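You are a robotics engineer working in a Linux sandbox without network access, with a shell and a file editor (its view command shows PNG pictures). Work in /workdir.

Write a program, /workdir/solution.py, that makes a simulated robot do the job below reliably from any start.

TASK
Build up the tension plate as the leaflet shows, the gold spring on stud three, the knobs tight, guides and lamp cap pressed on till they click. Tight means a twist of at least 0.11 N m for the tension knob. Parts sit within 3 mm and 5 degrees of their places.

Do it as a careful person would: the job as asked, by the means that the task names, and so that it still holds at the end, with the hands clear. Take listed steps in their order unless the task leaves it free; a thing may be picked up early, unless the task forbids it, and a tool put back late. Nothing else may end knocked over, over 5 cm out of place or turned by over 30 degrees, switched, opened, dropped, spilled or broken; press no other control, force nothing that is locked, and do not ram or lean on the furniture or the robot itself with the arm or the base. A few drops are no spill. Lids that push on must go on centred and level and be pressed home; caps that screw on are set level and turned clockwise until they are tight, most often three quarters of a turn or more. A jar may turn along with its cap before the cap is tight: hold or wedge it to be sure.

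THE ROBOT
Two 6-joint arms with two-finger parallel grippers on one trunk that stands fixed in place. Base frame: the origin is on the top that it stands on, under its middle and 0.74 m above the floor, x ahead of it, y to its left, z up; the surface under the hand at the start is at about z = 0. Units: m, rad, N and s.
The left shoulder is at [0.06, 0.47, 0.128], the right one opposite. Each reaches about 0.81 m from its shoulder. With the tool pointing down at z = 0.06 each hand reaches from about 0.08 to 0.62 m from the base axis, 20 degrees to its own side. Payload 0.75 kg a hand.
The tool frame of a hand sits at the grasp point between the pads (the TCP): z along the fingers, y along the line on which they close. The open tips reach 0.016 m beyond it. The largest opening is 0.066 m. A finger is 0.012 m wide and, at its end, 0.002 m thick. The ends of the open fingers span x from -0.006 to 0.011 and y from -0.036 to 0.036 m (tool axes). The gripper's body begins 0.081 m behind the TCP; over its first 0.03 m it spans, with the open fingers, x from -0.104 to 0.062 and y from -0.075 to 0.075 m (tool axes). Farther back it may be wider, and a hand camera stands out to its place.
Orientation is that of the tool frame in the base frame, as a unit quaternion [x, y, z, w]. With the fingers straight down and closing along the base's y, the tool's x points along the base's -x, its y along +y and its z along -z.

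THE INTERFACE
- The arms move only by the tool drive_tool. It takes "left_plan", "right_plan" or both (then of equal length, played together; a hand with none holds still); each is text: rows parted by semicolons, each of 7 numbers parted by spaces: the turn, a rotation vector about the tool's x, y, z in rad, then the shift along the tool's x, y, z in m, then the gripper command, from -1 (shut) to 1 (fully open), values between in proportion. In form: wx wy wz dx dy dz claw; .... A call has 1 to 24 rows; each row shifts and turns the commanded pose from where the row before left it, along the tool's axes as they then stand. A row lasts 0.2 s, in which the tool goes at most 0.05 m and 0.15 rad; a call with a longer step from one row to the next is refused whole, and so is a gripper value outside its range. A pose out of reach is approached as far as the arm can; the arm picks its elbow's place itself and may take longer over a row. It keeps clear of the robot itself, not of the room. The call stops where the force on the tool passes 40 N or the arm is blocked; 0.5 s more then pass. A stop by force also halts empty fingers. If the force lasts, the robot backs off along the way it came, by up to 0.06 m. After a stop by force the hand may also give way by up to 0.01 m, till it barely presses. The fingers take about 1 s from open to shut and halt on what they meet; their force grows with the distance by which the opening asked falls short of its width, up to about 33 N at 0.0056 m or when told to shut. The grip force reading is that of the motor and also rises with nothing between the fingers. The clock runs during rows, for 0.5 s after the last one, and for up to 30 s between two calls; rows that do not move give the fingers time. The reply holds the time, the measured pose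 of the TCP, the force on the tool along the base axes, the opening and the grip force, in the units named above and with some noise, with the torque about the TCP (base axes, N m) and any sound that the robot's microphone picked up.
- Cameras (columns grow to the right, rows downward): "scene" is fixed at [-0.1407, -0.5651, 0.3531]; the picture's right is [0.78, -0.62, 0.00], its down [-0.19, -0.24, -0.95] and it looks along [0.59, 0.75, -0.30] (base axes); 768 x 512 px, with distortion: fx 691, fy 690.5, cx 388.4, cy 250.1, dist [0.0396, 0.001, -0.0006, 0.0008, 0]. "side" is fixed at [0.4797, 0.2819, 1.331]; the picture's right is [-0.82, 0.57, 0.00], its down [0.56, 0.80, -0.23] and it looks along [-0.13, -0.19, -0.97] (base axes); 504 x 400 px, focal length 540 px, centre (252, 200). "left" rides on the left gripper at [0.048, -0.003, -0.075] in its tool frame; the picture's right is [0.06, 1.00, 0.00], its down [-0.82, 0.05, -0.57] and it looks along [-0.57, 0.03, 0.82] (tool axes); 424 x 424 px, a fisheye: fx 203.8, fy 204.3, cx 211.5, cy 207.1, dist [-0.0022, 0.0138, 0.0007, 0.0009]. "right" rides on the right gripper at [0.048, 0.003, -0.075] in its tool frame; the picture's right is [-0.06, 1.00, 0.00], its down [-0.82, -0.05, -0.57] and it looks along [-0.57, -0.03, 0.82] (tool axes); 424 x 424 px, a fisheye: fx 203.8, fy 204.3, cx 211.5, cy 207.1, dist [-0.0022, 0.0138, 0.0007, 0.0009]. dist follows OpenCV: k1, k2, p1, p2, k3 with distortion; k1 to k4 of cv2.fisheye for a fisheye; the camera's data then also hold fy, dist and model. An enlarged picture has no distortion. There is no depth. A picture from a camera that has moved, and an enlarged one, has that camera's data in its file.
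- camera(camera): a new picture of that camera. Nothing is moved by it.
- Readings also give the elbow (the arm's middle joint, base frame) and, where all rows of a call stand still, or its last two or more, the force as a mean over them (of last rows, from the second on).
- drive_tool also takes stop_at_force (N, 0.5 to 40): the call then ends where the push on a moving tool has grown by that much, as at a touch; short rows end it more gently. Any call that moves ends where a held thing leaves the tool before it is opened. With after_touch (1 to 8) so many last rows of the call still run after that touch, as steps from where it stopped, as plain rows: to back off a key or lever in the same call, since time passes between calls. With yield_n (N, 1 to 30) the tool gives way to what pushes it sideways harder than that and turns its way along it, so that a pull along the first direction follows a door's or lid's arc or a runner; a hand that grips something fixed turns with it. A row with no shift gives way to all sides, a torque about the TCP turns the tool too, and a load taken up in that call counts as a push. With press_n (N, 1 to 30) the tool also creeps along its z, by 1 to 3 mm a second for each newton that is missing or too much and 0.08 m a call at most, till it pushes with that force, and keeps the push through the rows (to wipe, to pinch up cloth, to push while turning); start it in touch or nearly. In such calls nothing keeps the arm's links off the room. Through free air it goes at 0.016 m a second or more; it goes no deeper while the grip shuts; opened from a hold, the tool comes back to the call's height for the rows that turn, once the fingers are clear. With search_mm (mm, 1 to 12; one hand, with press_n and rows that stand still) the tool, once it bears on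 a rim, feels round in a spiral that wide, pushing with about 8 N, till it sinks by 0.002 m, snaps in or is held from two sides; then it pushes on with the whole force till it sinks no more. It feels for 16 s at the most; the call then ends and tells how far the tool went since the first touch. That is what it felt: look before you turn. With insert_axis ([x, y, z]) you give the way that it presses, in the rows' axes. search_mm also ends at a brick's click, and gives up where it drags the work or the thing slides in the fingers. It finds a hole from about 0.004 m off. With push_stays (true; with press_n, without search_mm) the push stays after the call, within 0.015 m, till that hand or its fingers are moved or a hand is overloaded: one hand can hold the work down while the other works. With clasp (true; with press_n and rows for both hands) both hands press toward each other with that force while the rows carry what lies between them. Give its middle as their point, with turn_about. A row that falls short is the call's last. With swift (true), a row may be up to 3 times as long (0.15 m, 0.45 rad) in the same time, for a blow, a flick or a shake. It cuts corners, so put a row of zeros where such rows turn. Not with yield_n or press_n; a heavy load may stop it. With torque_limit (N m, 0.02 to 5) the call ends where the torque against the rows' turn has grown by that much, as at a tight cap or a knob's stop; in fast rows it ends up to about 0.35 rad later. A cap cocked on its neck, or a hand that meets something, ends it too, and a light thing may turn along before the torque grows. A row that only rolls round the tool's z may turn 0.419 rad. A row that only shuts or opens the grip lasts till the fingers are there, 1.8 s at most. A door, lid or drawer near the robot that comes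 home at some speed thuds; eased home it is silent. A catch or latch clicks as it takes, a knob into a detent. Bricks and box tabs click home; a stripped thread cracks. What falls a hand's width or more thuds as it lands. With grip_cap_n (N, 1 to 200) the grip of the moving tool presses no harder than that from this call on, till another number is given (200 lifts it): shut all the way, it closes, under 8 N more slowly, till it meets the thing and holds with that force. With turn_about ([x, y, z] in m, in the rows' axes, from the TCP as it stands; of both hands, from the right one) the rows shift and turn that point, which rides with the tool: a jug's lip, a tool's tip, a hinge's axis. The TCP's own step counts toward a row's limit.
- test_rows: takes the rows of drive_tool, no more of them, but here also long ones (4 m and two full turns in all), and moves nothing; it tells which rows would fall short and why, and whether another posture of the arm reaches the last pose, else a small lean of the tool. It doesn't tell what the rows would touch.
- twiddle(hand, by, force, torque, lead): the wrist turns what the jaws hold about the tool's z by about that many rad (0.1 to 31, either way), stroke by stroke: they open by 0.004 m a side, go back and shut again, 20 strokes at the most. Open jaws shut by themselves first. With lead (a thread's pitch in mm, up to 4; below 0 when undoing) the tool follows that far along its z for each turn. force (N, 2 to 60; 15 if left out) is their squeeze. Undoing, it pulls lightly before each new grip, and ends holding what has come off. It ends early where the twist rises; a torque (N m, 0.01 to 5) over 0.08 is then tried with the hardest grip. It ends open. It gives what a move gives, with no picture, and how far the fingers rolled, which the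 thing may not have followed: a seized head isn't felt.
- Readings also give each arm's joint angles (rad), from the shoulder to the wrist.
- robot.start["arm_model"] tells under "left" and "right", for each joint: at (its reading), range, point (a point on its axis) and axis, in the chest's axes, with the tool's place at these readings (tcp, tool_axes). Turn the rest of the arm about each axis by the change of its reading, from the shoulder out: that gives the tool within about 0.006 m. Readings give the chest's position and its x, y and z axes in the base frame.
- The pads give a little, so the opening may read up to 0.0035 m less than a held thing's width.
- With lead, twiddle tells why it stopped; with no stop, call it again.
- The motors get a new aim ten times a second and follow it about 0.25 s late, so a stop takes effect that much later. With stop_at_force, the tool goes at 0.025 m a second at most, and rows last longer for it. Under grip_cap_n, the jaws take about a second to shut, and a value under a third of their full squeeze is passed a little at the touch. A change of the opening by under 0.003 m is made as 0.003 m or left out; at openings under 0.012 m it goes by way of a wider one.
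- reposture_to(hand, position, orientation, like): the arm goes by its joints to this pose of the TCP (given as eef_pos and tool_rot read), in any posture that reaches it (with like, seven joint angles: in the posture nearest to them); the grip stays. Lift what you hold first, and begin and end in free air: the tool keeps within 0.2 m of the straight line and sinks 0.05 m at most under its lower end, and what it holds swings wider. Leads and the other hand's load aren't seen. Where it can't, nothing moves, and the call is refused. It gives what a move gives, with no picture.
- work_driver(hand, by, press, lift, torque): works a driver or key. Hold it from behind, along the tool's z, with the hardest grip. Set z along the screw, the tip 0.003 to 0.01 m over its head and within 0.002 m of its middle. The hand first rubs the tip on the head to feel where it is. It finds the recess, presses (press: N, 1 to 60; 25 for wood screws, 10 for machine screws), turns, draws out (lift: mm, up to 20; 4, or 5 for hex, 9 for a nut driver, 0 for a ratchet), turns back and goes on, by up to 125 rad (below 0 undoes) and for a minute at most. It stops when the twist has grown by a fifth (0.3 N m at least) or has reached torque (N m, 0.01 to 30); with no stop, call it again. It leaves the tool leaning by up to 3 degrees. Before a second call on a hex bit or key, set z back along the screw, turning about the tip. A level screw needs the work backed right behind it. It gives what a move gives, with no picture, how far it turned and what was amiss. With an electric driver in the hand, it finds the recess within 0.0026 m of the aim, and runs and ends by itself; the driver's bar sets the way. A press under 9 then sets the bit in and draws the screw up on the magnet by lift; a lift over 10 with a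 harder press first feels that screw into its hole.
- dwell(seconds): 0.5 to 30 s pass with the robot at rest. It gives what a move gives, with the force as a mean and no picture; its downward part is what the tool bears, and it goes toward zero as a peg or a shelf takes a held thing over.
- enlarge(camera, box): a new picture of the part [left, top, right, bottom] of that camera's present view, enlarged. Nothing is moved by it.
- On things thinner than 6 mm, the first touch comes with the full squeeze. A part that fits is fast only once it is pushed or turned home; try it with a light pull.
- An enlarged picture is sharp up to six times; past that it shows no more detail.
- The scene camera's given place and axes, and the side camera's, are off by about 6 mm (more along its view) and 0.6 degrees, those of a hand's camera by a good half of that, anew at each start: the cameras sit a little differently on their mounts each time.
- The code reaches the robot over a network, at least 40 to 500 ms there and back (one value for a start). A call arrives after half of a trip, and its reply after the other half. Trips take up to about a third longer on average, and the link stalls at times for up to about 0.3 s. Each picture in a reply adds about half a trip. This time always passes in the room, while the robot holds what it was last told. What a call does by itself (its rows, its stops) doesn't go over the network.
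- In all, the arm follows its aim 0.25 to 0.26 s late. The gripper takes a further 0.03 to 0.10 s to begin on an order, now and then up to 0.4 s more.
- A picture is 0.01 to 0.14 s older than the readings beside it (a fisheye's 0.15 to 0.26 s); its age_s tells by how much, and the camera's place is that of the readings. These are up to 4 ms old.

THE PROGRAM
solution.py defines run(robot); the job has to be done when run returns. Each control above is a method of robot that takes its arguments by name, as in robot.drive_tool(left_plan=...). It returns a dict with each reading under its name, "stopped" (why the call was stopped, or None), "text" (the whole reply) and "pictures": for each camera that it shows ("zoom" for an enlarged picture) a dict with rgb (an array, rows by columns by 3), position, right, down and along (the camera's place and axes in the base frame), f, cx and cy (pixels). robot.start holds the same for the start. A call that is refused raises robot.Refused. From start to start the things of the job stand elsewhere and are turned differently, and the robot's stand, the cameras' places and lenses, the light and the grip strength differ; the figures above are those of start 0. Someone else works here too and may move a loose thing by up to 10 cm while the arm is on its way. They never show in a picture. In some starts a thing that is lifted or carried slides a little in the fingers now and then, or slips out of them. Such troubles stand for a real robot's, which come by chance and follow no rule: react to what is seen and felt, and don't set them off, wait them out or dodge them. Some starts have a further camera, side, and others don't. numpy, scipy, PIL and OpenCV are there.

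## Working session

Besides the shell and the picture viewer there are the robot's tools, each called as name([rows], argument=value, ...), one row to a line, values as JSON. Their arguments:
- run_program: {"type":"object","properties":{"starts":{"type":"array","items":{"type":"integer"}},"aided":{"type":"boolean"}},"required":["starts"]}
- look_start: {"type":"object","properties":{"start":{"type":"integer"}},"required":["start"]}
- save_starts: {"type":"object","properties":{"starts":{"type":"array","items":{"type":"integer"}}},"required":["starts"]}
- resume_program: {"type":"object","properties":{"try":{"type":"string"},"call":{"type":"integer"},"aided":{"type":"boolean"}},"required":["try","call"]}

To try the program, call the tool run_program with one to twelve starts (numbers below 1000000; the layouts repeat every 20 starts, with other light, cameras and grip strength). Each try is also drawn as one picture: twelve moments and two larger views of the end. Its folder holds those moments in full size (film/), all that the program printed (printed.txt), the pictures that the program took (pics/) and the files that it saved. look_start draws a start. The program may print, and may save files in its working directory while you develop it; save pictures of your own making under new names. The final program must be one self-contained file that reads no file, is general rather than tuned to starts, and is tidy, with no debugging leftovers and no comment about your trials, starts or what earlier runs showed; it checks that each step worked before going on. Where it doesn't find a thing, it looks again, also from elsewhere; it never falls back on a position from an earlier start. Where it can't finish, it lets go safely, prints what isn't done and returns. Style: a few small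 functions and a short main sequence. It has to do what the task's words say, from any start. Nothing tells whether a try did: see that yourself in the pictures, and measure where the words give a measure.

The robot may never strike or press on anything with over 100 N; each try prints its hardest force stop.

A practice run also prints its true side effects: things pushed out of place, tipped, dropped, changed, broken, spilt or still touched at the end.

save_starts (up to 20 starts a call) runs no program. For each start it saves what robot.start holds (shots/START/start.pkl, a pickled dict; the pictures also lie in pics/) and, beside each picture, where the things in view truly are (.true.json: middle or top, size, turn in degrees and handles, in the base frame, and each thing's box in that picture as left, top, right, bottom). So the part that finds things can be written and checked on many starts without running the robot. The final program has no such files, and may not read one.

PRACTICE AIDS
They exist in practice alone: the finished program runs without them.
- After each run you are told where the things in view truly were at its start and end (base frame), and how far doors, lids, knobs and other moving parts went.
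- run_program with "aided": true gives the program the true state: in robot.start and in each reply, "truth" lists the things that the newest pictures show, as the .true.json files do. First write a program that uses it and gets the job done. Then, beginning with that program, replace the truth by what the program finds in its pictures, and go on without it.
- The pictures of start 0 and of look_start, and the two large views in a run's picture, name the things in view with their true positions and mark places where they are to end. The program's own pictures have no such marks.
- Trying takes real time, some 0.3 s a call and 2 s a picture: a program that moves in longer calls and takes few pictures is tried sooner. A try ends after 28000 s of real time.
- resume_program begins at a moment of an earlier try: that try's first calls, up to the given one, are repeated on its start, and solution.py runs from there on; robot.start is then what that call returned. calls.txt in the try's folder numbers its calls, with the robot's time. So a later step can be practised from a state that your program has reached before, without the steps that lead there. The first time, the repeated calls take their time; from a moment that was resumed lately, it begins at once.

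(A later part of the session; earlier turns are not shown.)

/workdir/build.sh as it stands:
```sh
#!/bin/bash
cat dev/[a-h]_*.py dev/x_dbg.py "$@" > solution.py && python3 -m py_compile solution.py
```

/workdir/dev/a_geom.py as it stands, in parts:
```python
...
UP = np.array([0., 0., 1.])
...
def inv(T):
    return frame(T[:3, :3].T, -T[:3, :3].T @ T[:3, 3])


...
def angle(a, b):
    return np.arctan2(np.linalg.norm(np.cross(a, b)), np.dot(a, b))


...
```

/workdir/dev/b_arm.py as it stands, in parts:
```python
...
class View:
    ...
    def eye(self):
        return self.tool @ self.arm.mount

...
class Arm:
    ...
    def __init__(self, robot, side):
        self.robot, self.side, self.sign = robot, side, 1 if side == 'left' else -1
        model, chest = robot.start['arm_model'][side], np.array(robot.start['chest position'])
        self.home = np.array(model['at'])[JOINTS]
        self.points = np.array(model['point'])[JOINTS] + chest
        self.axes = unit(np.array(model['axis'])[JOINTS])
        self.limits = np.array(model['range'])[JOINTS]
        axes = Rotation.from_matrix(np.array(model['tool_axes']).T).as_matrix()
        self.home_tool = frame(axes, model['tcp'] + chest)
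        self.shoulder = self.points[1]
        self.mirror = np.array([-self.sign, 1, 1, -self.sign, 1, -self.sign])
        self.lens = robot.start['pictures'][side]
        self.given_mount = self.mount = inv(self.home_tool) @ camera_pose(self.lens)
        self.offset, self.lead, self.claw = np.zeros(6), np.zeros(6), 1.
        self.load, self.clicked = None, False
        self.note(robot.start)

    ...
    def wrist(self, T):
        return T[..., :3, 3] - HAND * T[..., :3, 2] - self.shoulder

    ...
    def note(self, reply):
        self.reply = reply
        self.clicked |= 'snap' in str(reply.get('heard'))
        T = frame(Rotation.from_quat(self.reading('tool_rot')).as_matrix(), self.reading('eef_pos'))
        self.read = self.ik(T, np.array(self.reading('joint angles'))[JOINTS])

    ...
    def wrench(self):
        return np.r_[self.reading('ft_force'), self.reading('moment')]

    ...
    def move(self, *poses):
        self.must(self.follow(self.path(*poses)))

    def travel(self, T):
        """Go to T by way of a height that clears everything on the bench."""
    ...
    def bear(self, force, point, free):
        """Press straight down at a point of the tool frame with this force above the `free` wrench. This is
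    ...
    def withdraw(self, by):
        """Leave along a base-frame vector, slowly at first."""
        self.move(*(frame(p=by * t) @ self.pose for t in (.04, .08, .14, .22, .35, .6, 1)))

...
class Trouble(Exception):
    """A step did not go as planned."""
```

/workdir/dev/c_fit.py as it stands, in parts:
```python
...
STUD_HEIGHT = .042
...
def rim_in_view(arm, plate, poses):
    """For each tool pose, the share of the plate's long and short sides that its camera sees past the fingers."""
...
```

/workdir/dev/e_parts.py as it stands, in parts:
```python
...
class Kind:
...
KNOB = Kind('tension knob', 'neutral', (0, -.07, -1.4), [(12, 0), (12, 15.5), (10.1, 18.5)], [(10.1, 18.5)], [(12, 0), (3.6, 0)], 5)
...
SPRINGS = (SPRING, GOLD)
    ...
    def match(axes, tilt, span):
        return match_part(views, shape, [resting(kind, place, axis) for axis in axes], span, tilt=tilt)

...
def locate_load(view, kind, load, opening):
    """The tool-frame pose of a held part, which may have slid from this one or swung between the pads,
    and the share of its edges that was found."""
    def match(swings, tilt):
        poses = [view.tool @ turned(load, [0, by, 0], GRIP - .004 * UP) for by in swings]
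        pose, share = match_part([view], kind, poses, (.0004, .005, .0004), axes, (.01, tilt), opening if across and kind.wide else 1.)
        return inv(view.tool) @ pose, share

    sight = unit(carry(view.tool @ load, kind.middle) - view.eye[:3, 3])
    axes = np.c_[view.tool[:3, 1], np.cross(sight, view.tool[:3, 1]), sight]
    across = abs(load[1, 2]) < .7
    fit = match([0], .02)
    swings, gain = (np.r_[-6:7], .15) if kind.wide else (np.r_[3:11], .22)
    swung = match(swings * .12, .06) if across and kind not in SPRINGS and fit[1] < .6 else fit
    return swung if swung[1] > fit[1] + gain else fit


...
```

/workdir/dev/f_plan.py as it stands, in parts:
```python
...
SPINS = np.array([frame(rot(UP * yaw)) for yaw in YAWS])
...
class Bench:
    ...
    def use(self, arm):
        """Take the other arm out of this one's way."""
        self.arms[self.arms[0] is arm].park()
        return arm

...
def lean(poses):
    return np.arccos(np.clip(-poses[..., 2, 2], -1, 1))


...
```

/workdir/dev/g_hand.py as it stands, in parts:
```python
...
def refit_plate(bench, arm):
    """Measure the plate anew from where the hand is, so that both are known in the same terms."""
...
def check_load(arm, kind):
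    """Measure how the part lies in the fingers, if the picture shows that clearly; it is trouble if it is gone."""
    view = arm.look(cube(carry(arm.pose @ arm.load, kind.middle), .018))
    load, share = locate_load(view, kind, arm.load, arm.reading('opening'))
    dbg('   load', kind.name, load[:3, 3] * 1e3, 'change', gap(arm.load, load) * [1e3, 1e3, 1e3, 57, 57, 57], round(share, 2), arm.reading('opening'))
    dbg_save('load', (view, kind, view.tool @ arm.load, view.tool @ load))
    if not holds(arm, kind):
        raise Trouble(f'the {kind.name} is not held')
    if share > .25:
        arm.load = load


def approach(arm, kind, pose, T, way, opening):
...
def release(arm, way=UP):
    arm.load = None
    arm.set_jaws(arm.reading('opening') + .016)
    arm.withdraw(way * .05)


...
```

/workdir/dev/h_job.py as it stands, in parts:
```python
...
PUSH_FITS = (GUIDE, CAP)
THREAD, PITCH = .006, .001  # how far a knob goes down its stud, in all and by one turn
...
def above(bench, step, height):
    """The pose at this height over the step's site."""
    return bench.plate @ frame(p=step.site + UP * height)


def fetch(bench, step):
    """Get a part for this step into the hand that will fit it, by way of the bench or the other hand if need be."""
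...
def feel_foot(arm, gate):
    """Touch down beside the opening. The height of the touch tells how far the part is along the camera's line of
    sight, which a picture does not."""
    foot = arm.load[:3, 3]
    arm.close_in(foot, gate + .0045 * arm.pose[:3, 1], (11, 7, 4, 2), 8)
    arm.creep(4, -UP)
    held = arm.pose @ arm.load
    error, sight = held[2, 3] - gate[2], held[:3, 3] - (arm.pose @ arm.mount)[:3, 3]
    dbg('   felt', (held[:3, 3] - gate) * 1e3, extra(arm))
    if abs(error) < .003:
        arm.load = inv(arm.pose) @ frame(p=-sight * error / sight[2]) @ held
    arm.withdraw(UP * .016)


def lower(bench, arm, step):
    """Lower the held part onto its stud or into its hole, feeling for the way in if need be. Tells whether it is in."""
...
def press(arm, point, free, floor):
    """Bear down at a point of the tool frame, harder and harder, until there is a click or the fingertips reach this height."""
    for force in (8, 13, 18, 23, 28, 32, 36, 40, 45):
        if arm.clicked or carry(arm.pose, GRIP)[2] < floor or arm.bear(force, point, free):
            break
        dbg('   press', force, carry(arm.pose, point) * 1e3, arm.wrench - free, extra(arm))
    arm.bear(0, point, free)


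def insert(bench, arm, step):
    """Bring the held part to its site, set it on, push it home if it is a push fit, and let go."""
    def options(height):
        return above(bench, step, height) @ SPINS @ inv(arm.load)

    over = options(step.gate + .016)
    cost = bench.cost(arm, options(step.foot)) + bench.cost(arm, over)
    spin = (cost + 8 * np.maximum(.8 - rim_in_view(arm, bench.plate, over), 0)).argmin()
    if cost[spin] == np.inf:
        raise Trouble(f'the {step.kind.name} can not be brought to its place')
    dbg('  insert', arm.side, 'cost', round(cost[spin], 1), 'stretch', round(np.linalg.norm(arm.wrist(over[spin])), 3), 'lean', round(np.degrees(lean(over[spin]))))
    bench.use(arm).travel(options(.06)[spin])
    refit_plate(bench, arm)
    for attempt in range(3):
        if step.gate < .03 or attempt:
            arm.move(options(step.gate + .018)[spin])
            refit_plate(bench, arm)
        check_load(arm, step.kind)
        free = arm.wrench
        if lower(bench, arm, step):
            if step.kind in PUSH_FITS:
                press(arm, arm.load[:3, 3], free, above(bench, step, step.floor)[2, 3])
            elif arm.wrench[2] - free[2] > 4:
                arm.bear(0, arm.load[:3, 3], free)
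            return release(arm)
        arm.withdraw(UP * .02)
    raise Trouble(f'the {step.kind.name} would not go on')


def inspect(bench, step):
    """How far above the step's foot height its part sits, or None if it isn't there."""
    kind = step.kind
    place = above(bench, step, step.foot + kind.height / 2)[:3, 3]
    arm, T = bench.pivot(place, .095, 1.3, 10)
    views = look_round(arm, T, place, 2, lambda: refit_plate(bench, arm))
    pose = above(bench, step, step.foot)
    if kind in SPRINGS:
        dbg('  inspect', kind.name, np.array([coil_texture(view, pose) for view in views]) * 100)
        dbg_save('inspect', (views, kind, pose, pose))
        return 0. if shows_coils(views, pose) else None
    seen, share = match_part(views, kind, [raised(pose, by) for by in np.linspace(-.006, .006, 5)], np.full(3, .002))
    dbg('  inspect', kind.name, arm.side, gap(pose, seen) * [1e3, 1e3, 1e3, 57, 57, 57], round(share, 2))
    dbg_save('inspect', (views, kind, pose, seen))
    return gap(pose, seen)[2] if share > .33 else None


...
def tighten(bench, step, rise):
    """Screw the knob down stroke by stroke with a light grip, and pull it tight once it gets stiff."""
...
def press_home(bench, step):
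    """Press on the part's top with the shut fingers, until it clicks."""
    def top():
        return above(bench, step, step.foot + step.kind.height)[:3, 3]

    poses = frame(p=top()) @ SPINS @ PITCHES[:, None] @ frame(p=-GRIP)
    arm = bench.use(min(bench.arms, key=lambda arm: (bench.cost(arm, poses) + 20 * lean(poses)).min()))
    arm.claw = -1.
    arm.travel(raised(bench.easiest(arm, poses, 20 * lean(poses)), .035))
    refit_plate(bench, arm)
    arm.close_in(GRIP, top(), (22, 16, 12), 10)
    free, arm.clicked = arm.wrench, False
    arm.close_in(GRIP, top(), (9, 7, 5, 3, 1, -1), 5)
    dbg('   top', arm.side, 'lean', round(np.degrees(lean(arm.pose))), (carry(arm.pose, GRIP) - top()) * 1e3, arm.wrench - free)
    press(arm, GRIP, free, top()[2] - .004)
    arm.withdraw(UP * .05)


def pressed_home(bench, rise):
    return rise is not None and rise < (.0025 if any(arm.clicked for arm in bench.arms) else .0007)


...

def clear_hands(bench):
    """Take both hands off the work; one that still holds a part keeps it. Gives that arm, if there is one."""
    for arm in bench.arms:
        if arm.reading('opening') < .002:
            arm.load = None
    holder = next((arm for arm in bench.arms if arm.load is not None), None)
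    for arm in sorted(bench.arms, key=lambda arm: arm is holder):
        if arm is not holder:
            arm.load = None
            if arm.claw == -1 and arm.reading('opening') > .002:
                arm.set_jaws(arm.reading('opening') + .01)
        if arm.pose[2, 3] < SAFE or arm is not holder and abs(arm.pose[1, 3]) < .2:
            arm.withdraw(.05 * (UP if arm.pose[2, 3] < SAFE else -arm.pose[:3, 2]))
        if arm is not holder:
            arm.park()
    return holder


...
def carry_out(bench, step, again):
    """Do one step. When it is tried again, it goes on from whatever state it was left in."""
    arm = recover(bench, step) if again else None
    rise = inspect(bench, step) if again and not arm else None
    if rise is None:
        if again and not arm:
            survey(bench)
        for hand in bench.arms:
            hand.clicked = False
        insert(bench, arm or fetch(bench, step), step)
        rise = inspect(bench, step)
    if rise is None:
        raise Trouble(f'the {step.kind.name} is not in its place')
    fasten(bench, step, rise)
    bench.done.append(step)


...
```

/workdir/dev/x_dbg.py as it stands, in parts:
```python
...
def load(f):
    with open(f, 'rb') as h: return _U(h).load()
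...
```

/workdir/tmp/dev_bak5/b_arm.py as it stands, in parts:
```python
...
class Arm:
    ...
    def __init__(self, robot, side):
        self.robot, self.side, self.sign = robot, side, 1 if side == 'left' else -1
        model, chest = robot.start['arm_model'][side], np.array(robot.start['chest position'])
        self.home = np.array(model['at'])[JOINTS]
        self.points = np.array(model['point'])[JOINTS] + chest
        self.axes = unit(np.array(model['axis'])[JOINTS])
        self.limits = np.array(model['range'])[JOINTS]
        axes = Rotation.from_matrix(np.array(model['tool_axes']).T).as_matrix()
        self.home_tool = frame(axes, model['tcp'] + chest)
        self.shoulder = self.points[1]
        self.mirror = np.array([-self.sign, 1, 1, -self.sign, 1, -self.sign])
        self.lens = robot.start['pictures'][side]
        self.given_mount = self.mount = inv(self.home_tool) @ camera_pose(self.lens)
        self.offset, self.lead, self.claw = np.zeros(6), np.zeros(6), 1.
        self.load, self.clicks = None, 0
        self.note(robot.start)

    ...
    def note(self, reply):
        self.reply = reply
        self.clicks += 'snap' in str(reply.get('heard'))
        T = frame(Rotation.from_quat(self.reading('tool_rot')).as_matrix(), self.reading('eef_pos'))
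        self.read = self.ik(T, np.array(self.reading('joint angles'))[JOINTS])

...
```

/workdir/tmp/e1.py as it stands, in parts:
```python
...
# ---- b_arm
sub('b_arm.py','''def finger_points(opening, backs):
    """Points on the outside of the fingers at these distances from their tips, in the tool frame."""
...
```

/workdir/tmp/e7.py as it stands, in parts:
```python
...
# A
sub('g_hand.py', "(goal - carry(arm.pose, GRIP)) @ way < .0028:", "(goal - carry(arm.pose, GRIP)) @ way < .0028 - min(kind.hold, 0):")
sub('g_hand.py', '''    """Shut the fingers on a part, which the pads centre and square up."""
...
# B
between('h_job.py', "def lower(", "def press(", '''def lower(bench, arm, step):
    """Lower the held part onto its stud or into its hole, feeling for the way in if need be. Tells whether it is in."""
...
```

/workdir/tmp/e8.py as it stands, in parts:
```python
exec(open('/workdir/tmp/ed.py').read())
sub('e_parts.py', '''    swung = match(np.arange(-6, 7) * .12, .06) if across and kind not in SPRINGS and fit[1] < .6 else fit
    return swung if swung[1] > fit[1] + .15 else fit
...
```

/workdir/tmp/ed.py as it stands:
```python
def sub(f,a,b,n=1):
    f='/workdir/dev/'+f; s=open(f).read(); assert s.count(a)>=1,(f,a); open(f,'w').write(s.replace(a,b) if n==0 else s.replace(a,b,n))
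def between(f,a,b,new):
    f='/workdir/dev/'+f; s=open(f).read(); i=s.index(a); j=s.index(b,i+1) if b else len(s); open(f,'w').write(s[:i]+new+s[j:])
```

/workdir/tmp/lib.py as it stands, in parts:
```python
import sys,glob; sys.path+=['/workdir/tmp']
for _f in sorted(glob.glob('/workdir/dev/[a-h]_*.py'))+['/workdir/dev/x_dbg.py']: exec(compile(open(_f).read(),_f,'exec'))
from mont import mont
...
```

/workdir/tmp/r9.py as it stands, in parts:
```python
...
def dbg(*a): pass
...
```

```bash
cd /workdir && for s in 220 228 238 225; do echo == $s; awk '/next lamp cap/{f=1} f' runs/033_start$s/dbg.txt | cut -c1-130 | grep  'down\|press\|inspect'; done; grep -h ' load ' runs/033_*/dbg.txt | sed -E 's/.* load ([a-z ]+) \[.*\] ([0-9.]+) [0-9.]+$/\1,\2/' | python3 -c "
import sys,collections,numpy as np
D=collections.defaultdict(list)
for l in sys.stdin:
    try: k,v=l.strip().split(','); D[k].append(float(v))
    except: pass
for k,v in D.items(): print(k,len(v),np.percentile(v,[0,2,5,10,25,50]).round(2))"
```

```text
== 220
[1414 2873]    down [-0.61 -0.65 -6.13] of 9.2 [-4.9, 5.1, 9.0] []
[1415 2875]    press 8 [481.88  94.23  34.73] [-0.4  -0.3   7.4  -0.16 -0.11  0.  ] []
[1416 2877]    press 13 [481.83  94.29  34.34] [ 1.4  -2.3  12.8  -0.18 -0.05 -0.06] []
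[1417 2879]    press 18 [481.73  94.31  34.03] [-0.8   2.3  16.9  -0.26 -0.21  0.  ] []
[1418 2880]    press 23 [481.45  94.82  32.62] [ 0.4  -1.6  21.4  -0.31 -0.19 -0.03] ['heard: snap']
[1427 2899]   inspect lamp cap left [-0.6  -0.03  1.34 -0.33 -0.62  0.  ] 0.65
== 228
[1422 2830]    down [ 0.82 -1.34 -6.74] of 9.2 [5.5, -7.8, 3.7] []
[1423 2832]    press 8 [439.21  94.35  33.82] [-0.8   2.3   3.4   0.03  0.   -0.02] []
[1424 2834]    press 13 [439.14  94.46  33.61] [ 2.1  -2.3  12.2  -0.07 -0.14 -0.06] []
[1425 2836]    press 18 [439.14  94.45  33.41] [-0.2  -0.1  18.2   0.02 -0.06  0.01] []
[1426 2837]    press 23 [439.05  94.45  33.21] [ 1.7  -0.2  22.   -0.02 -0.07 -0.01] []
[1427 2839]    press 28 [439.27  94.36  32.28] [ 1.2  -0.6  25.1  -0.04 -0.07  0.01] ['heard: snap']
[1437 2857]   inspect lamp cap left [-1.49  0.12  1.99 -0.5   0.21 -0.  ] 0.78
== 238
[1293 2458]    down [ 0.32  0.45 -8.1 ] of 9.2 [-0.5, 0.1, 2.6] ["stopped in row 3 (left hand): the force on the tool changed by a
[1294 2460]    press 8 [295.86 122.01  30.56] [ 0.   -0.4   6.9  -0.04 -0.06 -0.06] []
[1295 2462]    press 13 [295.76 122.    30.46] [ 0.    0.5  12.6   0.01 -0.08  0.01] []
[1296 2464]    press 18 [295.76 122.1   30.36] [ 1.   -1.3  16.9  -0.05 -0.1  -0.03] []
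[1297 2466]    press 23 [295.78 122.05  30.27] [ 0.4   0.2  21.3   0.   -0.12  0.01] []
[1298 2468]    press 28 [295.68 121.97  29.38] [-0.6   0.3  24.3  -0.09 -0.17 -0.05] ['heard: snap']
[1308 2484]   inspect lamp cap left [-1.51 -0.41  2.2  -0.05 -0.17 -0.  ] 0.82
== 225
[1669 3264]    down [ 0.68 -0.88 -7.93] of 9.2 [1.1, -0.3, 10.1] []
[1670 3266]    press 8 [444.38 286.69  30.92] [-0.6   0.5   5.5  -0.01 -0.08  0.06] []
[1671 3268]    press 13 [444.45 286.79  30.84] [-1.3  -0.5  13.5   0.01  0.    0.02] []
[1672 3270]    press 18 [443.98 286.78  30.82] [ 0.4   0.2  16.3   0.05 -0.06  0.06] []
[1673 3272]    press 23 [443.57 286.74  30.76] [ 0.8  -1.1  22.3   0.09  0.03  0.07] []
[1674 3274]    press 28 [443.64 286.86  30.05] [ 0.    1.1  23.7   0.08 -0.07  0.04] ['heard: snap']
[1683 3286]   inspect lamp cap left [-1.68 -0.04  1.71 -0.44  0.18 -0.  ] 0.81
felt washer 72 [0.79 0.85 0.87 0.88 0.91 0.92]
tension disc 72 [0.65 0.72 0.75 0.75 0.79 0.85]
spring seat 72 [0.54 0.57 0.59 0.62 0.68 0.75]
silver spring 56 [0.32 0.35 0.44 0.49 0.56 0.6 ]
gold spring 31 [0.39 0.4  0.44 0.49 0.57 0.64]
tension knob 91 [0.56 0.59 0.63 0.66 0.73 0.77]
thread guide 168 [0.08 0.2  0.28 0.33 0.39 0.48]
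lamp cap 28 [0.3  0.38 0.51 0.65 0.74 0.82]
```

```bash
cd /workdir && diff tmp/dev_bak7/e_parts.py dev/e_parts.py; grep -n "clicked" dev/[a-h]_*.py dev/x_dbg.py; cat > tmp/e50.py <<'EOF'
exec(open('/workdir/tmp/ed.py').read())
sub('e_parts.py', """    swings, gain = (np.r_[-6:7], .15) if kind.wide else (np.r_[3:11], .22)
    swung = match(swings * .12, .06) if across and kind not in SPRINGS and fit[1] < .6 else fit
    return swung if swung[1] > fit[1] + gain else fit""",
"""    swung = match(np.arange(-6, 7) * .12, .06) if across and kind.wide and fit[1] < .6 else fit
    return swung if swung[1] > fit[1] + .15 else fit""")
sub('b_arm.py', "self.load, self.clicked = None, False", "self.load, self.clicks = None, 0")
sub('b_arm.py', "self.clicked |= 'snap'", "self.clicks += 'snap'")
sub('g_hand.py', '''    """Measure how the part lies in the fingers, if the picture shows that clearly; it is trouble if it is gone."""''',
 '''    """Measure how the part lies in the fingers, and tell whether the picture showed that. It is trouble if it is gone."""''')
sub('g_hand.py', """    if share > .25:
        arm.load = load
""", """    if share > .25:
        arm.load = load
    return share > .18
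""")
sub('h_job.py', "if abs(error) < .003:", "if abs(error) < .0045:")
sub('h_job.py', """    for force in (8, 13, 18, 23, 28, 32, 36, 40, 45):
        if arm.clicked or carry""", """    clicks = arm.clicks
    for force in (8, 13, 18, 23, 28, 32, 36, 40, 45):
        if arm.clicks > clicks or carry""")
sub('h_job.py', """def insert(bench, arm, step):
    \"\"\"Bring the held part to its site, set it on, push it home if it is a push fit, and let go.\"\"\"""",
"""def insert(bench, arm, step, again):
    \"\"\"Bring the held part to its site, set it on, push it home if it is a push fit, and let go.
    The first time, it goes on only if the camera shows how the part lies in the fingers.\"\"\"""")
sub('h_job.py', "    for attempt in range(3):\n        if step.gate", "    for attempt in range(2):\n        if step.gate")
sub('h_job.py', """        check_load(arm, step.kind)
        free = arm.wrench
        if lower(bench, arm, step):
            if step.kind in PUSH_FITS:""", """        if not (check_load(arm, step.kind) or again) or angle((arm.pose @ arm.load)[:3, 2], bench.plate[:3, 2]) > .2:
            raise Trouble(f'the {step.kind.name} has shifted in the fingers')
        free = arm.wrench
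        if lower(bench, arm, step):
            if step.kind in PUSH_FITS and not arm.clicks:""")
sub('h_job.py', "    free, arm.clicked = arm.wrench, False\n", "    free = arm.wrench\n")
between('h_job.py', "def pressed_home(", "def clear_hands", '''def clicked_home(bench, rise):
    return rise is not None and rise < .0035 and any(arm.clicks for arm in bench.arms)


def fasten(bench, step, rise):
    """Make a part fast that has been set on and sits this far above its foot height, and see that it is."""
    if step.kind is KNOB:
        tighten(bench, step, rise)
        rise = inspect(bench, step)
        done = rise is not None and rise < -THREAD / 2
    elif step.kind in PUSH_FITS:
        if not clicked_home(bench, rise):
            press_home(bench, step)
            rise = inspect(bench, step)
        done = clicked_home(bench, rise) or rise is not None and rise < .0007
    else:
        done = rise < .0028
    if not done:
        raise Trouble(f'the {step.kind.name} does not sit home')


''')
sub('h_job.py', "hand.clicked = False", "hand.clicks = 0")
sub('h_job.py', "insert(bench, arm or fetch(bench, step), step)", "insert(bench, arm or fetch(bench, step), step, again)")
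EOF
python3 tmp/e50.py && grep -n "click" dev/[a-h]_*.py; grep -h ' gate ' runs/033_*/dbg.txt | sed -E 's/.*tilt \[(.*)\]/\1/' | python3 -c "
import sys,numpy as np
v=np.array([[float(x) for x in l.split()] for l in sys.stdin]); print(np.percentile(np.hypot(*v.T),[50,90,99,100]))"; grep -h 'inspect' runs/033_*/dbg.txt | grep -v 'guide\|cap\|knob\|er spring\|gold' | python3 -c "
import sys,re,collections,numpy as np
D=collections.defaultdict(list)
for l in sys.stdin:
    k=' '.join(l.split()[3:5]); v=re.findall(r'\[([^\]]*)\]',l)[1].split(); D[k].append((float(v[2]),float(l.split()[-1])))
for k,v in D.items(): print(k,np.percentile(v,[0,5,50,95,100],axis=0).T.round(2))"
```

```text
213,214c213,214
<     for k in np.argsort(-scores.max(1))[:4]:
<         doubt = spread(0, (*tilt, 1e-4))
---
>     for k in np.resize(np.argsort(-scores.max(1)), 4):
>         doubt, best = spread(0, (*tilt, 1e-4)), grid[scores[k].argmax()]
217,218c217,219
<         fits.append(fit_part(views, kind, frame(p=axes @ grid[scores[k].argmax()]) @ poses[k], doubt, width))
<     return max(fits, key=lambda fit: fit[1])
---
>         fits.append(fit_part(views, kind, frame(p=axes @ best) @ poses[k], doubt, width))
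>         scores[k, np.linalg.norm(grid - best, axis=1) < .0019] -= 1
>     return max(fits, key=lambda fit: fit[1] - .1 * (fit is not fits[0] and len(poses) == 1))
263c264
<     """The tool-frame pose of a held part, which may have slid from this one, or swung between the pads if it is wide,
---
>     """The tool-frame pose of a held part, which may have slid from this one or swung between the pads,
267c268
<         pose, share = match_part([view], kind, poses, (.0004, .005, .0004), axes, (.01, tilt), opening if wide else 1.)
---
>         pose, share = match_part([view], kind, poses, (.0004, .005, .0004), axes, (.01, tilt), opening if across and kind.wide else 1.)
272c273
<     wide = kind.wide and abs(load[1, 2]) < .7
---
>     across = abs(load[1, 2]) < .7
274,275c275,277
<     swung = match(np.arange(-6, 7) * .12, .06) if wide and fit[1] < .6 else fit
<     return swung if swung[1] > fit[1] + .15 else fit
---
>     swings, gain = (np.r_[-6:7], .15) if kind.wide else (np.r_[3:11], .22)
>     swung = match(swings * .12, .06) if across and kind not in SPRINGS and fit[1] < .6 else fit
>     return swung if swung[1] > fit[1] + gain else fit
dev/b_arm.py:95:        self.load, self.clicked = None, False
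dev/b_arm.py:162:        self.clicked |= 'snap' in str(reply.get('heard'))
dev/h_job.py:91:        if arm.clicked or carry(arm.pose, GRIP)[2] < floor or arm.bear(force, point, free):
dev/h_job.py:204:    free, arm.clicked = arm.wrench, False
dev/h_job.py:212:    return rise is not None and rise < (.0025 if any(arm.clicked for arm in bench.arms) else .0007)
dev/h_job.py:222:        if not (any(arm.clicked for arm in bench.arms) and pressed_home(bench, rise)):
dev/h_job.py:267:            hand.clicked = False
dev/b_arm.py:95:        self.load, self.clicks = None, 0
dev/b_arm.py:162:        self.clicks += 'snap' in str(reply.get('heard'))
dev/h_job.py:89:    """Bear down at a point of the tool frame, harder and harder, until there is a click or the fingertips reach this height."""
dev/h_job.py:90:    clicks = arm.clicks
dev/h_job.py:92:        if arm.clicks > clicks or carry(arm.pose, GRIP)[2] < floor or arm.bear(force, point, free):
dev/h_job.py:120:            if step.kind in PUSH_FITS and not arm.clicks:
dev/h_job.py:197:    """Press on the part's top with the shut fingers, until it clicks."""
dev/h_job.py:214:def clicked_home(bench, rise):
dev/h_job.py:215:    return rise is not None and rise < .0035 and any(arm.clicks for arm in bench.arms)
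dev/h_job.py:225:        if not clicked_home(bench, rise):
dev/h_job.py:228:        done = clicked_home(bench, rise) or rise is not None and rise < .0007
dev/h_job.py:270:            hand.clicks = 0
[0.77533781 2.07131042 2.88235019 3.40800528]
felt washer [[-1.03 -0.84 -0.11  0.77  0.82]
 [ 0.61  0.67  0.74  0.81  0.83]]
tension disc [[-0.93 -0.72 -0.18  0.37  0.53]
 [ 0.78  0.8   0.81  0.85  0.86]]
spring seat [[-1.43 -1.09 -0.32  0.63  0.7 ]
 [ 0.47  0.57  0.68  0.76  0.78]]
```

```bash
cd /workdir && cat > tmp/e51.py <<'EOF'
exec(open('/workdir/tmp/ed.py').read())
between('h_job.py', "def insert(", "def inspect(", '''def hover(bench, arm, step):
    """Hold the part just over its site, turned so that the arm is at ease and the camera sees the plate's rim."""
    def options(height):
        return above(bench, step, height) @ SPINS @ inv(arm.load)

    over = options(step.gate + .016)
    cost = bench.cost(arm, options(step.foot)) + bench.cost(arm, over)
    spin = (cost + 8 * np.maximum(.8 - rim_in_view(arm, bench.plate, over), 0)).argmin()
    if cost[spin] == np.inf:
        raise Trouble(f'the {step.kind.name} can not be brought to its place')
    dbg('  insert', arm.side, 'cost', round(cost[spin], 1), 'stretch', round(np.linalg.norm(arm.wrist(over[spin])), 3), 'lean', round(np.degrees(lean(over[spin]))))
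    bench.use(arm).travel(options(STUD_HEIGHT + .018)[spin])
    refit_plate(bench, arm)
    if step.gate < STUD_HEIGHT:
        arm.move(options(step.gate + .018)[spin])
        refit_plate(bench, arm)


def insert(bench, arm, step, again):
    """Set the held part on its site, push it home if it is a push fit, and let go.
    The first time, it goes ahead only if the camera shows how the part lies in the fingers."""
    for _ in range(2):
        hover(bench, arm, step)
        if not (check_load(arm, step.kind) or again):
            raise Trouble(f'the {step.kind.name} has shifted in the fingers')
        free, upright = arm.wrench, angle((arm.pose @ arm.load)[:3, 2], bench.plate[:3, 2]) < .12
        if upright and lower(bench, arm, step):
            if step.kind in PUSH_FITS and not arm.clicks:
                press(arm, arm.load[:3, 3], free, above(bench, step, step.floor)[2, 3])
            elif arm.wrench[2] - free[2] > 4:
                arm.bear(0, arm.load[:3, 3], free)
            return release(arm)
        arm.withdraw(UP * .02)
    raise Trouble(f'the {step.kind.name} would not go on')


''')
sub('e_parts.py', "    across = abs(load[1, 2]) < .7\n", "    wide = kind.wide and abs(load[1, 2]) < .7\n")
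sub('e_parts.py', "opening if across and kind.wide else 1.", "opening if wide else 1.")
sub('e_parts.py', "if across and kind.wide and fit[1]", "if wide and fit[1]")
sub('e_parts.py', "may have slid from this one or swung between the pads,", "may have slid from this one, or swung between the pads if it is wide,")
EOF
python3 tmp/e51.py && cat > strip.py <<'EOF'
import glob, re, sys
HEAD = '''"""Builds up the tension plate with both arms, guided by the hand cameras.

The arms first look over the bench and calibrate themselves on the plate. Then, in the leaflet's order, each part is
found, picked up, passed from hand to hand if it has to be stood upright, set on its stud or hole and checked by eye.
Knobs are screwed down until the wrist feels them tight; guides and lamp cap are pressed until they click. After any
trouble the hands are cleared, the bench is looked at anew and the step is tried again.
"""
'''
text = ''.join(open(f).read() for f in sorted(glob.glob('/workdir/dev/[a-h]_*.py')))
lines = [l for l in text.split('\n') if not re.search(r'\bdbg(_save|_start|_step)?\(', l)]
out = HEAD + re.sub(r'\n{4,}', '\n\n\n', '\n'.join(lines)).rstrip() + '\n'
out = re.sub(r'\n+(# -{20})', r'\n\n\n\1', out)
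open(sys.argv[1], 'w').write(out)
EOF
python3 strip.py tmp/final.py && python3 -m py_compile tmp/final.py && wc tmp/final.py && (python3 -m pyflakes tmp/final.py || python3 -m flake8 --version); awk 'length>130' tmp/final.py | wc -l;  awk 'length>120' tmp/final.py | wc -l; cat tmp/r9.py | head -30
```

```text
 1742 11427 84773 tmp/final.py
11
32
exec(open('tmp/lib.py').read())
def dbg(*a): pass
for run in ('032_start200','032_start219'):
    b=load(sorted(glob.glob(f'runs/{run}/state*.pkl'),key=lambda f:int(f.split('state')[1][:-4]))[-1])
    spots=[np.array([x,y,.006]) for x,y in ((.2,0),(.18,-.2),(.17,.2),(.25,-.08))]
    for step in (STEPS[0],STEPS[6],STEPS[9],STEPS[12],STEPS[15],STEPS[18]):
        kind=step.kind; goal=above(b,step,step.foot); put=grip_costs(b,kind,goal,step.gate+.016-step.foot)+POOR_VIEW
        for axis in (UP,-UP,LYING[3],LYING[9]):
            pose=resting(kind,np.array([.3,-.3,.006+(kind.height/2 if axis[2] else kind.radius)]),axis)
            take=grip_costs(b,kind,pose); way=route(b,kind,take,put,is_upright(pose))
            w2,st=min(relay(b,kind,pose,take,put,spots),key=lambda o:o[0].cost)
            print(run[-3:],kind.name.split()[-1],axis,'direct',round(way.cost,1),way.picker.side[0],DEGREES[way.grip],way.fitter.side[0],DEGREES[way.pitch],'least',round(take.min()+put.min(),1),'| relay',round(w2.cost,1),w2.picker.side[0],w2.grip//72,DEGREES[w2.grip%72],w2.fitter.side[0],DEGREES[w2.pitch%72],st[:3,2])
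python3.13: No module named pyflakes
python3.13: No module named flake8
```

```bash
cd /workdir && cat > tmp/lint.py <<'EOF'
import ast,sys,builtins,re
src=open(sys.argv[1]).read(); tree=ast.parse(src)
names=[n for n in ast.walk(tree) if isinstance(n,ast.Name)]
loads={n.id for n in names if isinstance(n.ctx,ast.Load)}
stores={n.id for n in names if isinstance(n.ctx,ast.Store)}|{n.name for n in ast.walk(tree) if isinstance(n,(ast.FunctionDef,ast.ClassDef,ast.ExceptHandler))}|{a.arg for a in ast.walk(tree) if isinstance(a,ast.arg)}|{(a.asname or a.name) for a in ast.walk(tree) if isinstance(a,ast.alias)}
print('undefined',loads-stores-set(dir(builtins)))
attrs={n.attr for n in ast.walk(tree) if isinstance(n,ast.Attribute) and isinstance(n.ctx,ast.Load)}
print('never used',{s for s in stores if s and s not in loads and s not in attrs})
print('attrs never read',{n.attr for n in ast.walk(tree) if isinstance(n,ast.Attribute) and isinstance(n.ctx,ast.Store)}-attrs)
top={n.id for s in tree.body if isinstance(s,(ast.Assign,ast.AugAssign)) for n in ast.walk(s) if isinstance(n,ast.Name) and isinstance(n.ctx,ast.Store)}|{n.name for n in tree.body if isinstance(n,(ast.FunctionDef,ast.ClassDef))}|{(a.asname or a.name) for a in ast.walk(tree) if isinstance(a,ast.alias)}
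fs=[f for s in tree.body for f in ([s] if isinstance(s,ast.FunctionDef) else s.body if isinstance(s,ast.ClassDef) else []) if isinstance(f,ast.FunctionDef)]
for f in fs:
    ns=[n for n in ast.walk(f) if isinstance(n,ast.Name)]
    st={n.id for n in ns if isinstance(n.ctx,ast.Store)}|{a.arg for a in ast.walk(f) if isinstance(a,ast.arg)}|{n.name for n in ast.walk(f) if isinstance(n,(ast.FunctionDef,ast.ExceptHandler)) and n is not f}
    ld={n.id for n in ns if isinstance(n.ctx,ast.Load)}
    un=st-ld-{'_','self'}; ud=ld-st-top-set(dir(builtins))
    if un or ud: print(f.name,'unused',un,'undefined',ud)
print(len(fs),'functions; longest',sorted(((f.end_lineno-f.lineno+1,f.name) for f in fs),reverse=True)[:8])
EOF
python3 tmp/lint.py tmp/final.py; ./build.sh
```

```text
undefined set()
never used {'run', 'stroke', '_', '__init__'}
attrs never read set()
measure unused {None} undefined set()
tighten unused {'stroke'} undefined set()
163 functions; longest [(32, 'spot_parts'), (28, 'fit_edges'), (24, 'silhouette'), (22, 'lower'), (22, 'fetch'), (20, 'add'), (19, 'tighten'), (19, 'meeting')]
```

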